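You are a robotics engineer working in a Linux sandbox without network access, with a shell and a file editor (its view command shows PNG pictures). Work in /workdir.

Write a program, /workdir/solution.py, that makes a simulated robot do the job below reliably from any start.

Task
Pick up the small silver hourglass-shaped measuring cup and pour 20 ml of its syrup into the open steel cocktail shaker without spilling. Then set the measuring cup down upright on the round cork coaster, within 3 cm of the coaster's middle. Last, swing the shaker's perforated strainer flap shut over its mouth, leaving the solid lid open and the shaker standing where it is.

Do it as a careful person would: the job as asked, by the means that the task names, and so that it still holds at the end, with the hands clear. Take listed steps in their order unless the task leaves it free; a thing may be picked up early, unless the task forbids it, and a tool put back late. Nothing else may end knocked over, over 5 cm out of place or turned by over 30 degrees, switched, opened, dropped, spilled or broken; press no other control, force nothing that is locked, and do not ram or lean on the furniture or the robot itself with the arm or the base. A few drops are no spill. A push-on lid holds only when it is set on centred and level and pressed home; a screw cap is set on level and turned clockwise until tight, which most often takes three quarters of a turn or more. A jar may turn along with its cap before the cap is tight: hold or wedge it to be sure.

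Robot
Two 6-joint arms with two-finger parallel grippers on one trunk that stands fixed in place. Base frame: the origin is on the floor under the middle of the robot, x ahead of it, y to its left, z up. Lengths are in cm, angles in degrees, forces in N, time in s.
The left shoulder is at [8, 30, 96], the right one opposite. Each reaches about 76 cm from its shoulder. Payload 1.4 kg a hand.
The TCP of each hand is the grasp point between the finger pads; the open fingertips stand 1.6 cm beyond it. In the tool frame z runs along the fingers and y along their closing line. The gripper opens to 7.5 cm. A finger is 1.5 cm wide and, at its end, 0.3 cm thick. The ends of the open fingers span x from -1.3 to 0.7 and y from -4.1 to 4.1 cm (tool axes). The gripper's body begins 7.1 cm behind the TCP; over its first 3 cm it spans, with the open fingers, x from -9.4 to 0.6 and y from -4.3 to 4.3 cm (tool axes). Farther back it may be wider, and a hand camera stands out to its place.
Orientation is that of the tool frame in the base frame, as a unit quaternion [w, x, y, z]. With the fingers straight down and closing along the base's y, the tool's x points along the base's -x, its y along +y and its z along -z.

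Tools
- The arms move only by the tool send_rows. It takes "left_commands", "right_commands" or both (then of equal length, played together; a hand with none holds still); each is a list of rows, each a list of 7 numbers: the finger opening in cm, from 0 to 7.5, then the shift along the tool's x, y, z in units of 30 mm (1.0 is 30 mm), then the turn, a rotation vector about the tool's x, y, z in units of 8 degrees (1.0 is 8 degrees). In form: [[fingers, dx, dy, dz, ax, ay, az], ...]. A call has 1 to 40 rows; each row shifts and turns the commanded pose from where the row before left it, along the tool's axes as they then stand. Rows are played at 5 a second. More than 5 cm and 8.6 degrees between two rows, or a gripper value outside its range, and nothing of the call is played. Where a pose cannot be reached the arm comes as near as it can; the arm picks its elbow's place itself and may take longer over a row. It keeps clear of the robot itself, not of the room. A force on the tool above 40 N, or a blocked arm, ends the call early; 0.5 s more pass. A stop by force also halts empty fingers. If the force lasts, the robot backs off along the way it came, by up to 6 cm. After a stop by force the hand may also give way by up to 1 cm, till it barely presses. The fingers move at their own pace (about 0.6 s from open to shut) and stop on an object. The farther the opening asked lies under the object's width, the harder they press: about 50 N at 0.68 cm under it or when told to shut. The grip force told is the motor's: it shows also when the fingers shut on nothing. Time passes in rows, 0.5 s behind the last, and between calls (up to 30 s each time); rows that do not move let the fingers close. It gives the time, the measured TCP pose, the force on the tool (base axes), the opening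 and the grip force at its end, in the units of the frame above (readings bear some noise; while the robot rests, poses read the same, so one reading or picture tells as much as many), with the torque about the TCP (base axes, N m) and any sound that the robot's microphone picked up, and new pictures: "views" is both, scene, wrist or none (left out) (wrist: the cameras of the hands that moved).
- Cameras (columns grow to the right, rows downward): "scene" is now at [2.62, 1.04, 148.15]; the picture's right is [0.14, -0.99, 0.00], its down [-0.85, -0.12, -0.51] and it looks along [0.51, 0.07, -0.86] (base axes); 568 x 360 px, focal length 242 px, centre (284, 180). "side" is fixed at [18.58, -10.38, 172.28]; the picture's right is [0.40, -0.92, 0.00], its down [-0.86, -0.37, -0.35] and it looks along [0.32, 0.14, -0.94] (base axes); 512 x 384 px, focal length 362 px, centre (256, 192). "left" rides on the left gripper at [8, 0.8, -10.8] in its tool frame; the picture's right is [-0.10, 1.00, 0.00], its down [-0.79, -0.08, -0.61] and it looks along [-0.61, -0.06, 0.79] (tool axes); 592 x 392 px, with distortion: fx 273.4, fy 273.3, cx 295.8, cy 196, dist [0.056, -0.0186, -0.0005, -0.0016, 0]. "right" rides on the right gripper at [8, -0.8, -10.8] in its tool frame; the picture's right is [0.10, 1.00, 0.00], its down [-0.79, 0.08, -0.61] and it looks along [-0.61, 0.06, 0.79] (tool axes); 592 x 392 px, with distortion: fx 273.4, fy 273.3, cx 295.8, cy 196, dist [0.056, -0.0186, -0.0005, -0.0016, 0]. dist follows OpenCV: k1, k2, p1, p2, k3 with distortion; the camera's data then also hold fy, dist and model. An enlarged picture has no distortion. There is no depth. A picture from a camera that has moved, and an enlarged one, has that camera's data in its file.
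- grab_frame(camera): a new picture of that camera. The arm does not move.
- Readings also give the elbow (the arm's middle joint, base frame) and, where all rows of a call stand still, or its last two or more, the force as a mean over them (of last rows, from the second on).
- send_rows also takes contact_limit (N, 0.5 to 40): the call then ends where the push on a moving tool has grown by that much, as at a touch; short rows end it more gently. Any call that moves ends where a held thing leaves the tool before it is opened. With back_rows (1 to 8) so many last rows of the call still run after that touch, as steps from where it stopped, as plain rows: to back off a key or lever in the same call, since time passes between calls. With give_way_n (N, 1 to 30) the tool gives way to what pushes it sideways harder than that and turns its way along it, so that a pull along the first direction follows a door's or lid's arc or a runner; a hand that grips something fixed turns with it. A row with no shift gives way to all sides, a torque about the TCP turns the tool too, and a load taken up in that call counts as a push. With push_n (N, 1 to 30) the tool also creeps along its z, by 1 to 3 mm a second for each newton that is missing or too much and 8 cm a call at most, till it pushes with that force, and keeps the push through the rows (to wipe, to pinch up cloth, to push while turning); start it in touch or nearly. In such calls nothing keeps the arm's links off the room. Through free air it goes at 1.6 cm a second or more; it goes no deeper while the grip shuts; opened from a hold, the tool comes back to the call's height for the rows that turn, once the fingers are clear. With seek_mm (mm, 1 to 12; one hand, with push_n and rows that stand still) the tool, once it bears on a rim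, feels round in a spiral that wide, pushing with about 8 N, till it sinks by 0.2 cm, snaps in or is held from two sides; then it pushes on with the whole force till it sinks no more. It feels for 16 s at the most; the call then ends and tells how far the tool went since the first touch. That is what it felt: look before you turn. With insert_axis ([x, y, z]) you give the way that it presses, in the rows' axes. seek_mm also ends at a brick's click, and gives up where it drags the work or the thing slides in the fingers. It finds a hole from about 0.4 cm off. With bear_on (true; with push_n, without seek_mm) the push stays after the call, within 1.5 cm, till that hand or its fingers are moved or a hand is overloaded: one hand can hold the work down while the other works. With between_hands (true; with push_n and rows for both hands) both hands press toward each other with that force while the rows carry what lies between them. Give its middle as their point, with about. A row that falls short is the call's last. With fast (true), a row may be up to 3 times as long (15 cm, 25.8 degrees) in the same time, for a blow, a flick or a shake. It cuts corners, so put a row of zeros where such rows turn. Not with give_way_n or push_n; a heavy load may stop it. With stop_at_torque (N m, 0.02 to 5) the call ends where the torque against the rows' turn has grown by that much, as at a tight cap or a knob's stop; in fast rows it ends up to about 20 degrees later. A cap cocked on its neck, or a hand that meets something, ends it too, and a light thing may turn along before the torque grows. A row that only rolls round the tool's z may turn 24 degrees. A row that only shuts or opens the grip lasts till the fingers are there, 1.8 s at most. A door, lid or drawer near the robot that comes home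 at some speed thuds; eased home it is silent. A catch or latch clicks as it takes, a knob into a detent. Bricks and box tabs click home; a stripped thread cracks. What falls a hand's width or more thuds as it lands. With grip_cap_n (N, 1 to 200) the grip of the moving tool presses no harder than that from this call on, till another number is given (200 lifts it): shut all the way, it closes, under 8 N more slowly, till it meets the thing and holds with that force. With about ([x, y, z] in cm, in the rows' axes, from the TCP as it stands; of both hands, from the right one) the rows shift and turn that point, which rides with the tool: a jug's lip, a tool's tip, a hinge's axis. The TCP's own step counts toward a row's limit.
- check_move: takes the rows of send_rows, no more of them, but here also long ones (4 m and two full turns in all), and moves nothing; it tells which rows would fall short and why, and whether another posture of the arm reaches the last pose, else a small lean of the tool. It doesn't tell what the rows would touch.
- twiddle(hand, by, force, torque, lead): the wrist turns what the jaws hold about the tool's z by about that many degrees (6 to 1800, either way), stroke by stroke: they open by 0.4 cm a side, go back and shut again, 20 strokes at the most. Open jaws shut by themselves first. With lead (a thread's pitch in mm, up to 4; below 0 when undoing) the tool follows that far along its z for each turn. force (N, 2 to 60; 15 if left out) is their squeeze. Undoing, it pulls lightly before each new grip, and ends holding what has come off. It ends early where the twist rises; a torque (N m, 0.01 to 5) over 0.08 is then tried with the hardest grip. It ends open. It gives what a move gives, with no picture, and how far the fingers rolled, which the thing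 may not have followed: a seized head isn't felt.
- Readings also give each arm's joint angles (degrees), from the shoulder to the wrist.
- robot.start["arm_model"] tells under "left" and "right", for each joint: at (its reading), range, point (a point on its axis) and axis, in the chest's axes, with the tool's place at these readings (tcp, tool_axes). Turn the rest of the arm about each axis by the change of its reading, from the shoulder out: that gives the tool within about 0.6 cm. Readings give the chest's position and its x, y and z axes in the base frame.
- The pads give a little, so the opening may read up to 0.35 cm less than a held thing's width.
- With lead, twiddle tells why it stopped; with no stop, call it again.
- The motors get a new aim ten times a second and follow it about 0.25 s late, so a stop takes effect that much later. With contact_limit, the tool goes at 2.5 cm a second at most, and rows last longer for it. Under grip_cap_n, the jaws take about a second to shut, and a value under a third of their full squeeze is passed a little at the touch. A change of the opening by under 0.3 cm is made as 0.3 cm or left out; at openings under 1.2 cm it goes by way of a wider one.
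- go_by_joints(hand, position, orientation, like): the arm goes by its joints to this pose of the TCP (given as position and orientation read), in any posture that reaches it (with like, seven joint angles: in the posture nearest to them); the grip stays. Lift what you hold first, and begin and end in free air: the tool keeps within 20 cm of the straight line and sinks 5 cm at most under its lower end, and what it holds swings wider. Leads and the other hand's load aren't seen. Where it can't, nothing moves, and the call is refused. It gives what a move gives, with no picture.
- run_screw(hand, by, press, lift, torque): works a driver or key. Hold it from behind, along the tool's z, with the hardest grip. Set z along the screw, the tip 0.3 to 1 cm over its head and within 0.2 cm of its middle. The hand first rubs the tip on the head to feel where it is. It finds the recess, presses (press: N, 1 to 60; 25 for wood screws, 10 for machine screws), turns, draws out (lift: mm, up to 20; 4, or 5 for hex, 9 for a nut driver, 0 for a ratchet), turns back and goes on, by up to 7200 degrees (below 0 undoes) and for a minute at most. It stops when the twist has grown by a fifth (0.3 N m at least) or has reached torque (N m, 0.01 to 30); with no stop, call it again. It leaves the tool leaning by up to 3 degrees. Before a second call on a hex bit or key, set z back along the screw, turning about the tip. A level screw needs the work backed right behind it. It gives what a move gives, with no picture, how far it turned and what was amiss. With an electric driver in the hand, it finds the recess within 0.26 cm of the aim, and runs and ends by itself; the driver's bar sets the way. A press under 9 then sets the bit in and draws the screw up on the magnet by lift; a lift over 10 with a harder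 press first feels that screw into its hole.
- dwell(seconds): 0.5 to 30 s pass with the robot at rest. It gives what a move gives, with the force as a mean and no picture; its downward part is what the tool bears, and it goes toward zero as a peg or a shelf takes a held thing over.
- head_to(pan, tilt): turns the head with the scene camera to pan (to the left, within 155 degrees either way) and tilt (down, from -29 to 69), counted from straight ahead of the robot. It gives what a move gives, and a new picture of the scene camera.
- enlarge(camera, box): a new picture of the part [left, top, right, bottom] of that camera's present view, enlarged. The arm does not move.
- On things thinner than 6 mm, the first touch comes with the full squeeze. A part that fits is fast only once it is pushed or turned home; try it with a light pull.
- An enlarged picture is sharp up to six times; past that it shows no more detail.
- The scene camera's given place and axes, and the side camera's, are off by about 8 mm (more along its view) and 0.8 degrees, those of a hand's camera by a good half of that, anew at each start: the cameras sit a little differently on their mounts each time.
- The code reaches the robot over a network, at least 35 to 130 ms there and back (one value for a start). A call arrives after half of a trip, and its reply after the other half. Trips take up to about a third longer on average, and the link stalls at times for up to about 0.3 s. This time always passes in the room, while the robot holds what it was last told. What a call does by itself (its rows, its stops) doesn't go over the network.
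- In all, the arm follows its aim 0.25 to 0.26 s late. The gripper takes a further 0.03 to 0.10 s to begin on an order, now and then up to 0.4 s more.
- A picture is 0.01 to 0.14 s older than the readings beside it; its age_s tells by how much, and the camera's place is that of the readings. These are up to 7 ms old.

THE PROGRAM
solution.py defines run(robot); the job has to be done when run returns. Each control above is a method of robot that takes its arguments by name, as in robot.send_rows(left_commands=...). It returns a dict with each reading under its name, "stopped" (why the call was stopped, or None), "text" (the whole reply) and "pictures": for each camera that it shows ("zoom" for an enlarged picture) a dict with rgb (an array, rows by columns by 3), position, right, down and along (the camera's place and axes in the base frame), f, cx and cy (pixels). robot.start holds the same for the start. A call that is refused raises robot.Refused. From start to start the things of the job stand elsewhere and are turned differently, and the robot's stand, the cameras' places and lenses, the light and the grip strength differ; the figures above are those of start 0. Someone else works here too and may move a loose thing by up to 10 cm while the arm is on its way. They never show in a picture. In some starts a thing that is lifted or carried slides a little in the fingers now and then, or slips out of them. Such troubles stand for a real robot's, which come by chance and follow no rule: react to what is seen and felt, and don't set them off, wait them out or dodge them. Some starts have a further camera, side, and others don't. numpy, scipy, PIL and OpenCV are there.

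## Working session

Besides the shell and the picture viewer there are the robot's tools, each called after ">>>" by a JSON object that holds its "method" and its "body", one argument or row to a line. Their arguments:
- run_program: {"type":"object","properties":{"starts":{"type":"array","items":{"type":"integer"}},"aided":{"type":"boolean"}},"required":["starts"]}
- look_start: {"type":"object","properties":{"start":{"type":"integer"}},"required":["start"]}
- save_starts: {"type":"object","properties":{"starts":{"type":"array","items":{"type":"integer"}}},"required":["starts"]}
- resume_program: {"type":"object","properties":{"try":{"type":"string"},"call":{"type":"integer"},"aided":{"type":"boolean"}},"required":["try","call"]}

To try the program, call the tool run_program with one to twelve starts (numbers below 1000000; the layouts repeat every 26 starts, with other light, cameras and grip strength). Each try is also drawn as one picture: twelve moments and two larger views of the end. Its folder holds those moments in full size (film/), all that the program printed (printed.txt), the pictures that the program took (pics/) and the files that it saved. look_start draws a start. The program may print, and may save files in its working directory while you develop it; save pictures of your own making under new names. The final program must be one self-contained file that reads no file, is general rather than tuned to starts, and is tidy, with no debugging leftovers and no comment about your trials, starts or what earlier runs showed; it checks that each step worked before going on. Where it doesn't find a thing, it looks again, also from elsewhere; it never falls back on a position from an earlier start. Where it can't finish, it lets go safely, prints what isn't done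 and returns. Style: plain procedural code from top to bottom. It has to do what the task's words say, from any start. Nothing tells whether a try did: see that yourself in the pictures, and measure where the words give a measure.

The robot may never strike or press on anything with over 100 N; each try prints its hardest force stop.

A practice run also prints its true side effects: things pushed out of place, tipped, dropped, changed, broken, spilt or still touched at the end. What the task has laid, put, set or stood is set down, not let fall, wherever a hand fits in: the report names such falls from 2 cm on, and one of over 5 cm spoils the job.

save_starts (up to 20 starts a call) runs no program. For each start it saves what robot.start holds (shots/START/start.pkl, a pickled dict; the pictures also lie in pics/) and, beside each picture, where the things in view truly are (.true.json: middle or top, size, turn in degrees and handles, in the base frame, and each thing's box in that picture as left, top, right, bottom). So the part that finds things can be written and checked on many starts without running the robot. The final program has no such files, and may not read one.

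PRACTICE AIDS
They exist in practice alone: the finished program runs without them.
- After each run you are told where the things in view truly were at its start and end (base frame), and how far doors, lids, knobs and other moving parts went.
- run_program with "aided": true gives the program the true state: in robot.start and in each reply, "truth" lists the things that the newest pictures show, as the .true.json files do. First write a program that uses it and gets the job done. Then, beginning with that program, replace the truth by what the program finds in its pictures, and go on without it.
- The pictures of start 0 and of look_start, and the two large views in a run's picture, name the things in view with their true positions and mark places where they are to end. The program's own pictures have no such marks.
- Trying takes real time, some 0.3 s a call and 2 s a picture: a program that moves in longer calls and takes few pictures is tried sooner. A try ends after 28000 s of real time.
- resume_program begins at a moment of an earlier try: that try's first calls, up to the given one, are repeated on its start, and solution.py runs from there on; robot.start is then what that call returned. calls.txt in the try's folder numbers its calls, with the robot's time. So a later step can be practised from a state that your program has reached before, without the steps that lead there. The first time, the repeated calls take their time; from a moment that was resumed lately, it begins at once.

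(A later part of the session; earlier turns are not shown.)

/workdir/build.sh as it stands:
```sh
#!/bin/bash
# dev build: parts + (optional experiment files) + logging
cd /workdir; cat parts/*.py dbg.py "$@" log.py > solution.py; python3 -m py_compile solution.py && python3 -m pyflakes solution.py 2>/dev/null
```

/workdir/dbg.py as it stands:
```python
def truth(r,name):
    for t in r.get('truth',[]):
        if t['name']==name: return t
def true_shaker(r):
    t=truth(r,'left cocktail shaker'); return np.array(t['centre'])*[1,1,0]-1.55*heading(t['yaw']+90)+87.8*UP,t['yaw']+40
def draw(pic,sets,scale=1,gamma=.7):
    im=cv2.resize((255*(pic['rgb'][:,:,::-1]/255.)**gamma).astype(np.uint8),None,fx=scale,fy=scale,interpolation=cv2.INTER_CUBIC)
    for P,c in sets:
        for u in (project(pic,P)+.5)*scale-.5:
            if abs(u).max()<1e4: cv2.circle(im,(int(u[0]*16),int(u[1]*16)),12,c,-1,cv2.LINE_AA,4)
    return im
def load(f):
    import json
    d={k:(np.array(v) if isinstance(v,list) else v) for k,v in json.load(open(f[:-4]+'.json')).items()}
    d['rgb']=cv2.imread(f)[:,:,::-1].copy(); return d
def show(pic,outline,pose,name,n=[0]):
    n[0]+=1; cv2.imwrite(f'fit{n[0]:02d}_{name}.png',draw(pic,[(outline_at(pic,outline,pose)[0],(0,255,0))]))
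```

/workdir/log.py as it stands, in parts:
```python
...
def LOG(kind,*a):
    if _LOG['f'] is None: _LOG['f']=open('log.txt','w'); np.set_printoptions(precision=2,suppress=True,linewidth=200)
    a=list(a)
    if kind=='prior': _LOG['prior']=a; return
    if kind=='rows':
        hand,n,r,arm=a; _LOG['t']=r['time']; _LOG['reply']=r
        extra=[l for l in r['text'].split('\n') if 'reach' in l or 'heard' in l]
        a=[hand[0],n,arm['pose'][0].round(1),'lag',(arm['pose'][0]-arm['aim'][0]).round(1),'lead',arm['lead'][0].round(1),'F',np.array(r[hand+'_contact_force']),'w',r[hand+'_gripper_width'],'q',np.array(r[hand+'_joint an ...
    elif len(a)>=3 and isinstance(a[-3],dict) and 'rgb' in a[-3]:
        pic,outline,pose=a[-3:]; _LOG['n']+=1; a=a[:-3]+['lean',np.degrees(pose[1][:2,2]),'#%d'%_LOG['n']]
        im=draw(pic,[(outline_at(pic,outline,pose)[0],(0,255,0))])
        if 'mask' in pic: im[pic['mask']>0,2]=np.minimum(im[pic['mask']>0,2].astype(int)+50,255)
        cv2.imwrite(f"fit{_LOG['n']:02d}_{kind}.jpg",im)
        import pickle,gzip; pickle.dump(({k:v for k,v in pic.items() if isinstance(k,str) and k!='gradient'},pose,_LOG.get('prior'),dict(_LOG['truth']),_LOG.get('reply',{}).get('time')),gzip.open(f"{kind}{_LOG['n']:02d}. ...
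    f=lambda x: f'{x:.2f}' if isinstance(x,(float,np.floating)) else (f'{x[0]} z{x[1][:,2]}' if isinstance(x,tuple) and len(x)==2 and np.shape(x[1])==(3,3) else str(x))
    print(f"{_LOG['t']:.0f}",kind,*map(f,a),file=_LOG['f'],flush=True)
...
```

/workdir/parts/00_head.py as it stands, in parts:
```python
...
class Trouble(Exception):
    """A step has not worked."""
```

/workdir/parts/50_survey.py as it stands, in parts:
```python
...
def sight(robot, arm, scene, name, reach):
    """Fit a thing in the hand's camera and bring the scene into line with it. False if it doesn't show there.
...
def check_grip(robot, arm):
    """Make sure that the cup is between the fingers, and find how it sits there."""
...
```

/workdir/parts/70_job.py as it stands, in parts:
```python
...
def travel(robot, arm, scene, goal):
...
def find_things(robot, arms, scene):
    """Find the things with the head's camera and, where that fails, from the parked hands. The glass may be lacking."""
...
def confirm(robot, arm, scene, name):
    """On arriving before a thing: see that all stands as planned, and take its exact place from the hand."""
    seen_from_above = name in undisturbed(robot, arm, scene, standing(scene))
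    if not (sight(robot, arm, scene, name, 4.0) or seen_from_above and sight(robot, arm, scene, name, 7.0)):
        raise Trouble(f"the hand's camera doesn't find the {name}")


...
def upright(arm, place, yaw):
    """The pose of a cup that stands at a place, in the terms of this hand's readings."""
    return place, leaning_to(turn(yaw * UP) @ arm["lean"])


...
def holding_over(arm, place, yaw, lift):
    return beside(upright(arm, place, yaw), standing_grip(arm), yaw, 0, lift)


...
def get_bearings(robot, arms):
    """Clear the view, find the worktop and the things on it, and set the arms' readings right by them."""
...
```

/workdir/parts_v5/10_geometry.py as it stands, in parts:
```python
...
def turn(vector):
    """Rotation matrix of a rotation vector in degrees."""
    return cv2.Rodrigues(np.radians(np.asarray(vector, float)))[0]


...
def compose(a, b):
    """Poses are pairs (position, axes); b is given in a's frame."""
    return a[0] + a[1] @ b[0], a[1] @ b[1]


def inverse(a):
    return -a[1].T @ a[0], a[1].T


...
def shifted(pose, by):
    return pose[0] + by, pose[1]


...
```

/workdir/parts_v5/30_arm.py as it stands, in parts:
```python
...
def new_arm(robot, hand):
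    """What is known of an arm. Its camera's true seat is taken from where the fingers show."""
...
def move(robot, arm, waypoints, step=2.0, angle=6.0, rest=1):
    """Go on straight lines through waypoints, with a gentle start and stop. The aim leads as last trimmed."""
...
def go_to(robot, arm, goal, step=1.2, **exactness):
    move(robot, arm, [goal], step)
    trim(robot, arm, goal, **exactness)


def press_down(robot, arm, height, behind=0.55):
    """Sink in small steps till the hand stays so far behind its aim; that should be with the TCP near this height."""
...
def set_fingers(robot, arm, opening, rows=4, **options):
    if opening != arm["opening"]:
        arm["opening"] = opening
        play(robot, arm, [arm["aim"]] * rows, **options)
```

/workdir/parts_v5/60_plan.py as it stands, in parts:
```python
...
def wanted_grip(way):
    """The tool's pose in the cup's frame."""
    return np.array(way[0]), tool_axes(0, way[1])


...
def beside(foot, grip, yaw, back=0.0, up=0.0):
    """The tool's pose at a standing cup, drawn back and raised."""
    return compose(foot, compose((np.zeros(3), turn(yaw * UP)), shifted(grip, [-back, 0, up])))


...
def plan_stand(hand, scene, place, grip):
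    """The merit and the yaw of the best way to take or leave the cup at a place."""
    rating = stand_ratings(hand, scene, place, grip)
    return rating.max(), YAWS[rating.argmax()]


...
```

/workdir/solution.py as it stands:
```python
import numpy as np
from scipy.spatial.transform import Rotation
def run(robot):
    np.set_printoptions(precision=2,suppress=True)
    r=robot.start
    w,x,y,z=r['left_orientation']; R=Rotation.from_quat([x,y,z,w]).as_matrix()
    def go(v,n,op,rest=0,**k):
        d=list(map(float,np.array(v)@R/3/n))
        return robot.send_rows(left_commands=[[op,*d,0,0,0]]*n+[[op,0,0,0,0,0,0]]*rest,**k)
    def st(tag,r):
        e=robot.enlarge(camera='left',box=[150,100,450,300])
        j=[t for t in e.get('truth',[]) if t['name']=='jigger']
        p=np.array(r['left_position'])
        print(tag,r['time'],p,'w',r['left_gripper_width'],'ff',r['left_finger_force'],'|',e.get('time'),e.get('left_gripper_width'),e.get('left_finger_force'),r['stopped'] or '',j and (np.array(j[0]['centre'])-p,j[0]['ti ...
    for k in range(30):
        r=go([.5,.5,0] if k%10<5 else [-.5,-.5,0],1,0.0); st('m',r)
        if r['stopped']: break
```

```bash
cd /workdir; grep -v " survey " runs/033_start7/log.txt | awk '$1>=200 && $1<=330' | uniq | grep -v "level\|tilt" | cut -c1-260 | sed 's/lead.*F/F/' | head -90
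```

```text
203 rows l 8 [39.  18.9 80.9] lag [-0.2  0.2  0.1] F [-2.3  1.3  2.2] w 7.51 q [  2.  19.   0. 146. -26.  44. -40.] 
203    true cup [41.1, 15.5, 76.4] 0
203 sight cup [ 0.04 -0.1  -0.01] 0.60 lean [0.02 0.83] #36
205 rows l 7 [41.3 15.  80.2] lag [-0.1  0.2 -0. ] F [-2.5  2.4  1.4] w 7.51 q [  9.  25.   0. 142. -34.  48. -32.] 
205    true cup [41.1, 15.5, 76.4] 0
205 sight cup [ 0.18 -0.12  0.05] 0.63 lean [-1.06  2.19] #37
207 rows l 7 [41.7 14.9 78. ] lag [0.3 0.1 0.2] F [ 1.2 -0.8  1.4] w 7.51 q [  8.  32.   0. 142. -44.  47. -31.] 
208 rows l 2 [41.6 14.9 77.9] lag [0.5 0.2 0.3] F [1.1 0.3 2.5] w 7.51 q [  9.  33.   0. 143. -45.  47. -30.] 
209 rows l 2 [41.5 14.8 77.9] lag [0.5 0.2 0.3] F [-0.3  0.   2.2] w 7.51 q [  9.  33.   0. 143. -45.  47. -30.] 
213 rows l 8 [41.3 14.8 77.8] lag [0.4 0.2 0.2] F [-0.3  0.4  2. ] w 4.05 q [  9.  33.   0. 143. -46.  47. -31.] 
215 rows l 6 [41.  14.9 79.2] lag [ 0.   0.2 -0.5] F [ 0.9 -0.3 -3.1] w 4.05 q [  8.  28.   0. 144. -40.  47. -31.] 
217 rows l 3 [41.  15.  79.7] lag [-0.2  0.3 -0.6] F [-0.9 -0.6 -6.1] w 4.05 q [  8.  27.   0. 144. -39.  47. -31.] 
218 rows l 2 [41.2 14.9 79.9] lag [-0.3  0.3 -0.6] F [ 0.  -0.4 -3. ] w 4.05 q [  9.  27.   0. 144. -39.  47. -30.] 
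218    true cup [41.0, 15.7, 77.4] 3
218 grip [6.32 0.19 2.92] z[-0.88  0.   -0.48] 0.44 lean [0.3  0.83] #38
223 rows l 8 [37.9 12.4 81. ] lag [ 0.   0.5 -0.6] F [ 1.4  0.4 -3.1] w 4.05 q [ 12.  23.   0. 146. -36.  42. -36.] 
223    true cup [37.9, 13.6, 76.7] 5
223 grip [7.69 0.36 3.89] z[-0.89 -0.01 -0.46] 0.46 lean [-0.94  1.09] #39
223 TROUBLE the cup slides in the fingers
223 nearby [38.34 12.47 71.87] [54.34 30.47 71.87] 43834.02
230 rows l 8 [37.9 12.7 84.1] lag [-0.1  0.2 -0.7] F [ 0.1 -1.8 -4.1] w 4.05 q [ 11.  15.   0. 146. -28.  40. -36.] 
235 rows l 28 [51.1 27.4 84.8] lag [-2.9 -3.   0.1] F [-0.3  0.3 -0.2] w 3.98 q [-13.  39.   0.  97.  30.  28. -74.] stopped in row 24 (left hand): the arm was blocked; the commanded pose is now the measured one
235 TROUBLE the left arm didn't get through: stopped in row 24 (left hand): the arm was blocked; the commanded pose is now the measured one
235 nearby [51.58 27.4  71.87] [55.58 31.4  71.87] 58094.11
238 rows l 3 [51.  27.5 84.9] lag [-0.2 -0.3  0. ] F [-3.8 -3.4  1.2] w 3.98 q [-13.  39.   0.  96.  32.  28. -74.] 
240 rows l 9 [49.2 27.1 86.1] lag [-5.9 -4.7  1.3] F [-0.7 -0.9  0.5] w 3.98 q [-13.  40.   0.  92.  46.  28. -78.] stopped in row 6 (left hand): the arm was blocked (forearm on something outside); the commanded pose is now the measured one
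240 TROUBLE the left arm didn't get through: stopped in row 6 (left hand): the arm was blocked (forearm on something outside); the commanded pose is now the measured one
240 nearby [48.58 26.76 71.87] [52.58 28.76 71.87] 43907.76
242 rows l 5 [48.4 27.3 85.2] lag [ 0.2  0.1 -1. ] F [ 3.2  1.5 -2.4] w 3.98 q [-14.  38.   0.  96.  44.  27. -87.] 
243 rows l 3 [48.3 27.3 86. ] lag [ 0.3  0.2 -1. ] F [ 2.6  0.8 -2.3] w 3.98 q [-14.  37.   0.  96.  45.  26. -87.] 
245 rows l 8 [47.7 27.4 88.1] lag [-4.3 -1.7  1.1] F [1.4 0.7 1.2] w 3.98 q [-14.  39.   0.  88.  59.  27. -89.] stopped in row 7 (left hand): the arm was blocked (forearm on something outside); the commanded pose is now the measured one
245 TROUBLE the left arm didn't get through: stopped in row 7 (left hand): the arm was blocked (forearm on something outside); the commanded pose is now the measured one
245 nearby [47.19 26.98 71.87] [51.19 26.98 71.87] 64234.84
248 rows l 4 [47.1 27.6 87.2] lag [ 0.3  0.1 -0.9] F [ 3.3  2.1 -1.6] w 3.98 q [-15.  39.   0.  91.  59.  27. -98.] 
249 rows l 3 [46.8 27.5 88. ] lag [ 0.3  0.1 -0.8] F [ 1.9  0.5 -1. ] w 3.98 q [-15.  37.   0.  92.  59.  27. -98.] 
251 rows l 7 [47.3 27.1 89.6] lag [-3.2 -0.4  0.8] F [-0.9  0.5 -0.1] w 3.98 q [-14.  40.   0.  84.  68.  27. -96.] stopped in row 7 (left hand): the arm was blocked; the commanded pose is now the measured one
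251 TROUBLE the left arm didn't get through: stopped in row 7 (left hand): the arm was blocked; the commanded pose is now the measured one
251 nearby [46.79 26.69 71.87] [48.79 24.69 71.87] 59720.55
253 rows l 4 [46.8 27.3 88.9] lag [ 0.4 -0.  -0.7] F [ 7.   3.  -1.5] w 3.98 q [ -14.   39.    0.   87.   68.   27. -104.] 
254 rows l 3 [46.5 27.2 89.4] lag [ 0.4 -0.1 -0.7] F [ 4.1  2.5 -1.4] w 3.98 q [ -14.   37.    0.   88.   68.   27. -103.] 
256 rows l 6 [48.1 25.5 89.9] lag [ 0.   0.2 -0.3] F [-4.2 -0.5 -1. ] w 3.98 q [-12.  38.   0.  86.  63.  27. -96.] 
259 rows l 10 [48.7 25.4 83.1] lag [0.6 0.3 0.2] F [ 0.4 -0.1  1. ] w 3.98 q [-11.  44.   0.  91.  49.  27. -95.] 
260 rows l 3 [48.4 25.2 82.3] lag [0.5 0.4 0.1] F [-0.5  0.1  1.5] w 3.98 q [-11.  45.   0.  92.  48.  27. -94.] 
261 rows l 2 [48.4 25.1 82.1] lag [0.5 0.4 0.2] F [-0.8 -0.8  1.7] w 3.98 q [-11.  45.   0.  92.  47.  27. -94.] 
262 rows l 2 [48.4 25.1 81.8] lag [0.5 0.4 0.2] F [-0.6  0.9  1. ] w 3.98 q [-11.  46.   0.  92.  47.  27. -94.] 
263 rows l 2 [48.4 25.1 81.4] lag [0.4 0.4 0.1] F [-0.9 -0.2  1.3] w 3.98 q [-11.  46.   0.  92.  46.  27. -94.] 
264 rows l 2 [48.5 25.1 81.2] lag [0.5 0.4 0.2] F [0.  1.5 1.4] w 3.98 q [-11.  46.   0.  92.  46.  27. -94.] 
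265 rows l 2 [48.5 25.1 80.9] lag [0.6 0.4 0.2] F [0.  0.6 0.7] w 3.98 q [-11.  47.   0.  92.  45.  27. -94.] 
266 rows l 2 [48.5 25.1 80.8] lag [0.6 0.4 0.4] F [-1.2  0.4  2.8] w 3.98 q [-11.  47.   0.  92.  45.  27. -94.] 
267 rows l 2 [48.5 25.1 80.8] lag [0.6 0.4 0.7] F [-1.1  0.9  2.5] w 3.98 q [-11.  47.   0.  92.  45.  27. -94.] 
268 rows l 2 [48.5 25.  80.7] lag [0.6 0.2 0.9] F [-7.  -2.7  4.6] w 3.98 q [-11.  48.   0.  92.  45.  26. -94.] 
268 pressed [1.77 1.59 1.28 0.95 0.68 0.41 0.31 0.3  0.25]
269 rows l 2 [48.4 24.9 80.8] lag [0.5 0.2 0.4] F [-4.1 -1.1  1. ] w 3.98 q [-11.  48.   0.  92.  46.  26. -95.] 
270 rows l 4 [48.5 24.9 80.8] lag [0.5 0.2 0.3] F [-1.5 -0.5  0.3] w 7.48 q [-11.  48.   0.  92.  45.  26. -94.] 
272 rows l 14 [47.9 26.9 83.9] lag [ 1.4 -6.8 -1.4] F [-0.8 -0.6  0. ] w 7.48 q [ -14.   46.    0.   88.   59.   26. -103.] stopped in row 8 (left hand): the arm was blocked; the commanded pose is now the measured one
272 TROUBLE the left arm didn't get through: stopped in row 8 (left hand): the arm was blocked; the commanded pose is now the measured one
272 route 0.01 1 [30. 35. 96.] z[ 0.44 -0.37 -0.82]
275 rows l 12 [30.1 34.9 95.9] lag [ 0.1 -0.1 -0.1] F [ 1.8  0.1 -0.7] w 7.48 q [-24. -17.   0. 125.  55.  60. -60.] 
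277 rows l 1 [29.9 34.9 95.9] lag [-0.1 -0.1 -0.1] F [-1.9 -1.8 -1.9] w 7.48 q [-24. -17.   0. 125.  56.  60. -60.] 
277 carry left 22.29 17 7.20 -60 -20
277 route 1.00 1 [45.43 35.18 82.9 ] z[ 0.43 -0.75 -0.5 ]
282 rows l 10 [45.1 35.3 82.9] lag [-0.3  0.1 -0. ] F [-3.4 -1.6  1.3] w 7.48 q [-25.  32.   0. 110.  30.  32. -80.] 
282    true cup [49.4, 26.2, 76.4] 0
282 sight cup [-0.25 -1.54 -0.06] 0.63 lean [ 1.86 -3.35] #40
288 rows l 9 [47.7 29.2 81.3] lag [-0.   0.   0.2] F [0.9 1.  0.7] w 7.48 q [-14.  32.   0. 115.  11.  38. -63.] 
288    true cup [49.4, 26.2, 76.4] 0
288 sight cup [ 0.08 -0.13 -0.04] 0.59 lean [-0.21 -0.16] #41
290 rows l 7 [50.  25.9 80.7] lag [0.2 0.2 0.4] F [-1.   1.4  2.7] w 7.48 q [ -9.  35.   0. 115.  -2.  38. -53.] 
291 rows l 2 [49.8 25.8 80.4] lag [0.3 0.3 0.4] F [0.2 1.  1.5] w 7.48 q [ -9.  36.   0. 116.  -3.  38. -52.] 
291    true cup [49.4, 26.2, 76.4] 0
291 sight cup [ 0.11 -0.13 -0.08] 0.63 lean [-0.28 -0.9 ] #42
293 rows l 7 [49.9 25.4 78. ] lag [0.2 0.1 0.6] F [0.  0.6 2.1] w 7.48 q [ -8.  40.   0. 116.  -8.  38. -52.] 
294 rows l 2 [49.9 25.5 77.8] lag [0.3 0.1 0.7] F [0.7 1.  1.5] w 7.48 q [ -8.  40.   0. 116.  -8.  38. -52.] 
298 rows l 8 [49.8 25.5 77.7] lag [0.2 0.1 0.5] F [-1.7  0.   0.7] w 4.05 q [ -8.  40.   0. 117.  -9.  38. -52.] 
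300 rows l 6 [49.2 25.4 78.7] lag [-0.4  0.  -0.6] F [ 3.5  1.5 -4. ] w 4.05 q [ -8.  38.   0. 117.  -5.  38. -52.] 
301 rows l 3 [49.5 25.4 79.4] lag [-0.6 -0.  -0.8] F [ 1.3  2.1 -2.7] w 4.05 q [ -8.  37.   0. 116.  -3.  39. -53.] 
302 rows l 2 [49.9 25.4 80. ] lag [-0.5 -0.  -0.7] F [ 2.4  1.1 -2.3] w 4.05 q [ -8.  36.   0. 116.  -4.  39. -53.] 
302    true cup [49.4, 26.2, 78.7] 1
302 grip [ 5.37 -0.04  2.37] z[-0.87 -0.   -0.5 ] 0.65 lean [-0.62 -1.22] #43
305 rows l 12 [50.6 19.4 84.6] lag [-0.3  0.3 -1. ] F [-0.3 -0.1 -2.4] w 4.05 q [ -0.  33.   0. 107.  11.  38. -56.] 
305    true cup [50.2, 20.3, 83.3] 1
305 grip [ 5.38 -0.04  2.36] z[-0.87 -0.   -0.5 ] 0.70 lean [-0.51 -1.6 ] #44
308 rows l 10 [51.2 14.  81.2] lag [ 0.2 -0.2  0.6] F [0.3 0.3 1. ] w 4.01 q [  7.  38.   0. 110.  -7.  41. -46.] 
310 rows l 3 [50.3 14.4 79.7] lag [-0.1 -0.   0.2] F [-3.8 -0.2  0.8] w 4.01 q [  7.  40.   0. 111.  -7.  42. -46.] 
310    true cup [49.6, 15.9, 78.5] 12
310 grip [6.11 0.07 0.76] z[-0.95 -0.02 -0.31] 0.77 lean [  3.11 -12.38] #45
316 rows l 9 [45.2 13.4 78.7] lag [-0.3  0.3 -0.8] F [-0.5 -1.1 -0.7] w 4.01 q [  7.  38.   0. 118.  -5.  34. -55.] 
317 rows l 3 [45.2 13.1 79.4] lag [-0.5  0.3 -1. ] F [ 0.2  0.6 -2.4] w 4.01 q [  7.  38.   0. 118.  -4.  33. -55.] 
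317    true cup [44.8, 14.7, 78.0] 8
317 grip [6.07 0.12 0.81] z[-0.95 -0.02 -0.32] 0.62 lean [ 1.2  -7.86] #46
```

```bash
cd /workdir; sed -i "s/'w',r\[hand+'_gripper_width'\],'q'/'w',r[hand+'_gripper_width'],'ff',r[hand+'_finger_force'],'q'/" log.py; grep -c "'ff'" log.py
cat > x7.py <<'EOF'
VARIANTS=[(0.2,2.5,20,25),(0.8,2.45,20,25),(0.5,2.2,20,25),(0.5,2.2,20,10),(0.5,2.2,20,60)]
def run(robot):
    arms = {hand: new_arm(robot, hand) for hand in SIDE}
    scene = get_bearings(robot, arms); find_things(robot, arms, scene)
    arm=arms['left']; seed=int(robot.start['pictures']['scene']['rgb'].sum())
    rating,yaw=plan_stand('left',scene,scene['cup'][0],wanted_grip(WAIST)); LOG('rating',rating,yaw)
    home=scene['cup'][0]-scene['offset']
    travel(robot,arm,scene,beside(scene['cup'],wanted_grip(WAIST),yaw,*STAND_OFF[-1])); confirm(robot,arm,scene,'cup')
    try:
      for n in range(10):
        d,h,p,F=VARIANTS[(seed+n)%len(VARIANTS)]; way=((d,0.0,h),float(p),3.0)
        at=lambda *o: beside(scene['cup'],wanted_grip(way),yaw,*o)
        for k in ((1,0) if n==0 else (0,)):
            go_to(robot,arm,at(*STAND_OFF[k]),within=.35,angle=1.5)
            if not sight(robot,arm,scene,'cup',1.5): raise Trouble('gone')
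        go_to(robot,arm,at(),.8,within=.2,angle=1.2)
        LOG('waist','l',d,h,p,F)
        set_fingers(robot,arm,0.0,8,grip_cap_n=F)
        lifted,cup=at(0,LIFTS[0]),scene.pop('cup')
        arm.update(cup=compose(inverse(arm['pose']),cup),way=way,held_width=arm['width'],lean=cup[1][:,2]@turn(yaw*UP),most_lean=15,way_back=[])
        move(robot,arm,[lifted],.8); check_grip(robot,arm)
        up=shifted(lifted,[0,0,9]); far=shifted(lifted,[3,12,14])
        move(robot,arm,[up,far],2.0); move(robot,arm,[far],2.0,rest=10)
        check_grip(robot,arm)
        move(robot,arm,[up,far,up],2.0); check_grip(robot,arm)
        place=np.r_[(home+scene['offset'])[:2],cup[0][2]]
        go_to(robot,arm,holding_over(arm,place,yaw,1.2),within=.4)
        press_down(robot,arm,holding_over(arm,place,yaw,0)[0][2])
        scene['cup']=upright(arm,compose(arm['pose'],arm['cup'])[0],yaw); arm.update(cup=None)
        set_fingers(robot,arm,7.5)
    except Trouble as t:
        LOG('TROUBLE',t); print(n,t)
EOF
./build.sh x7.py
```

```text
1
```

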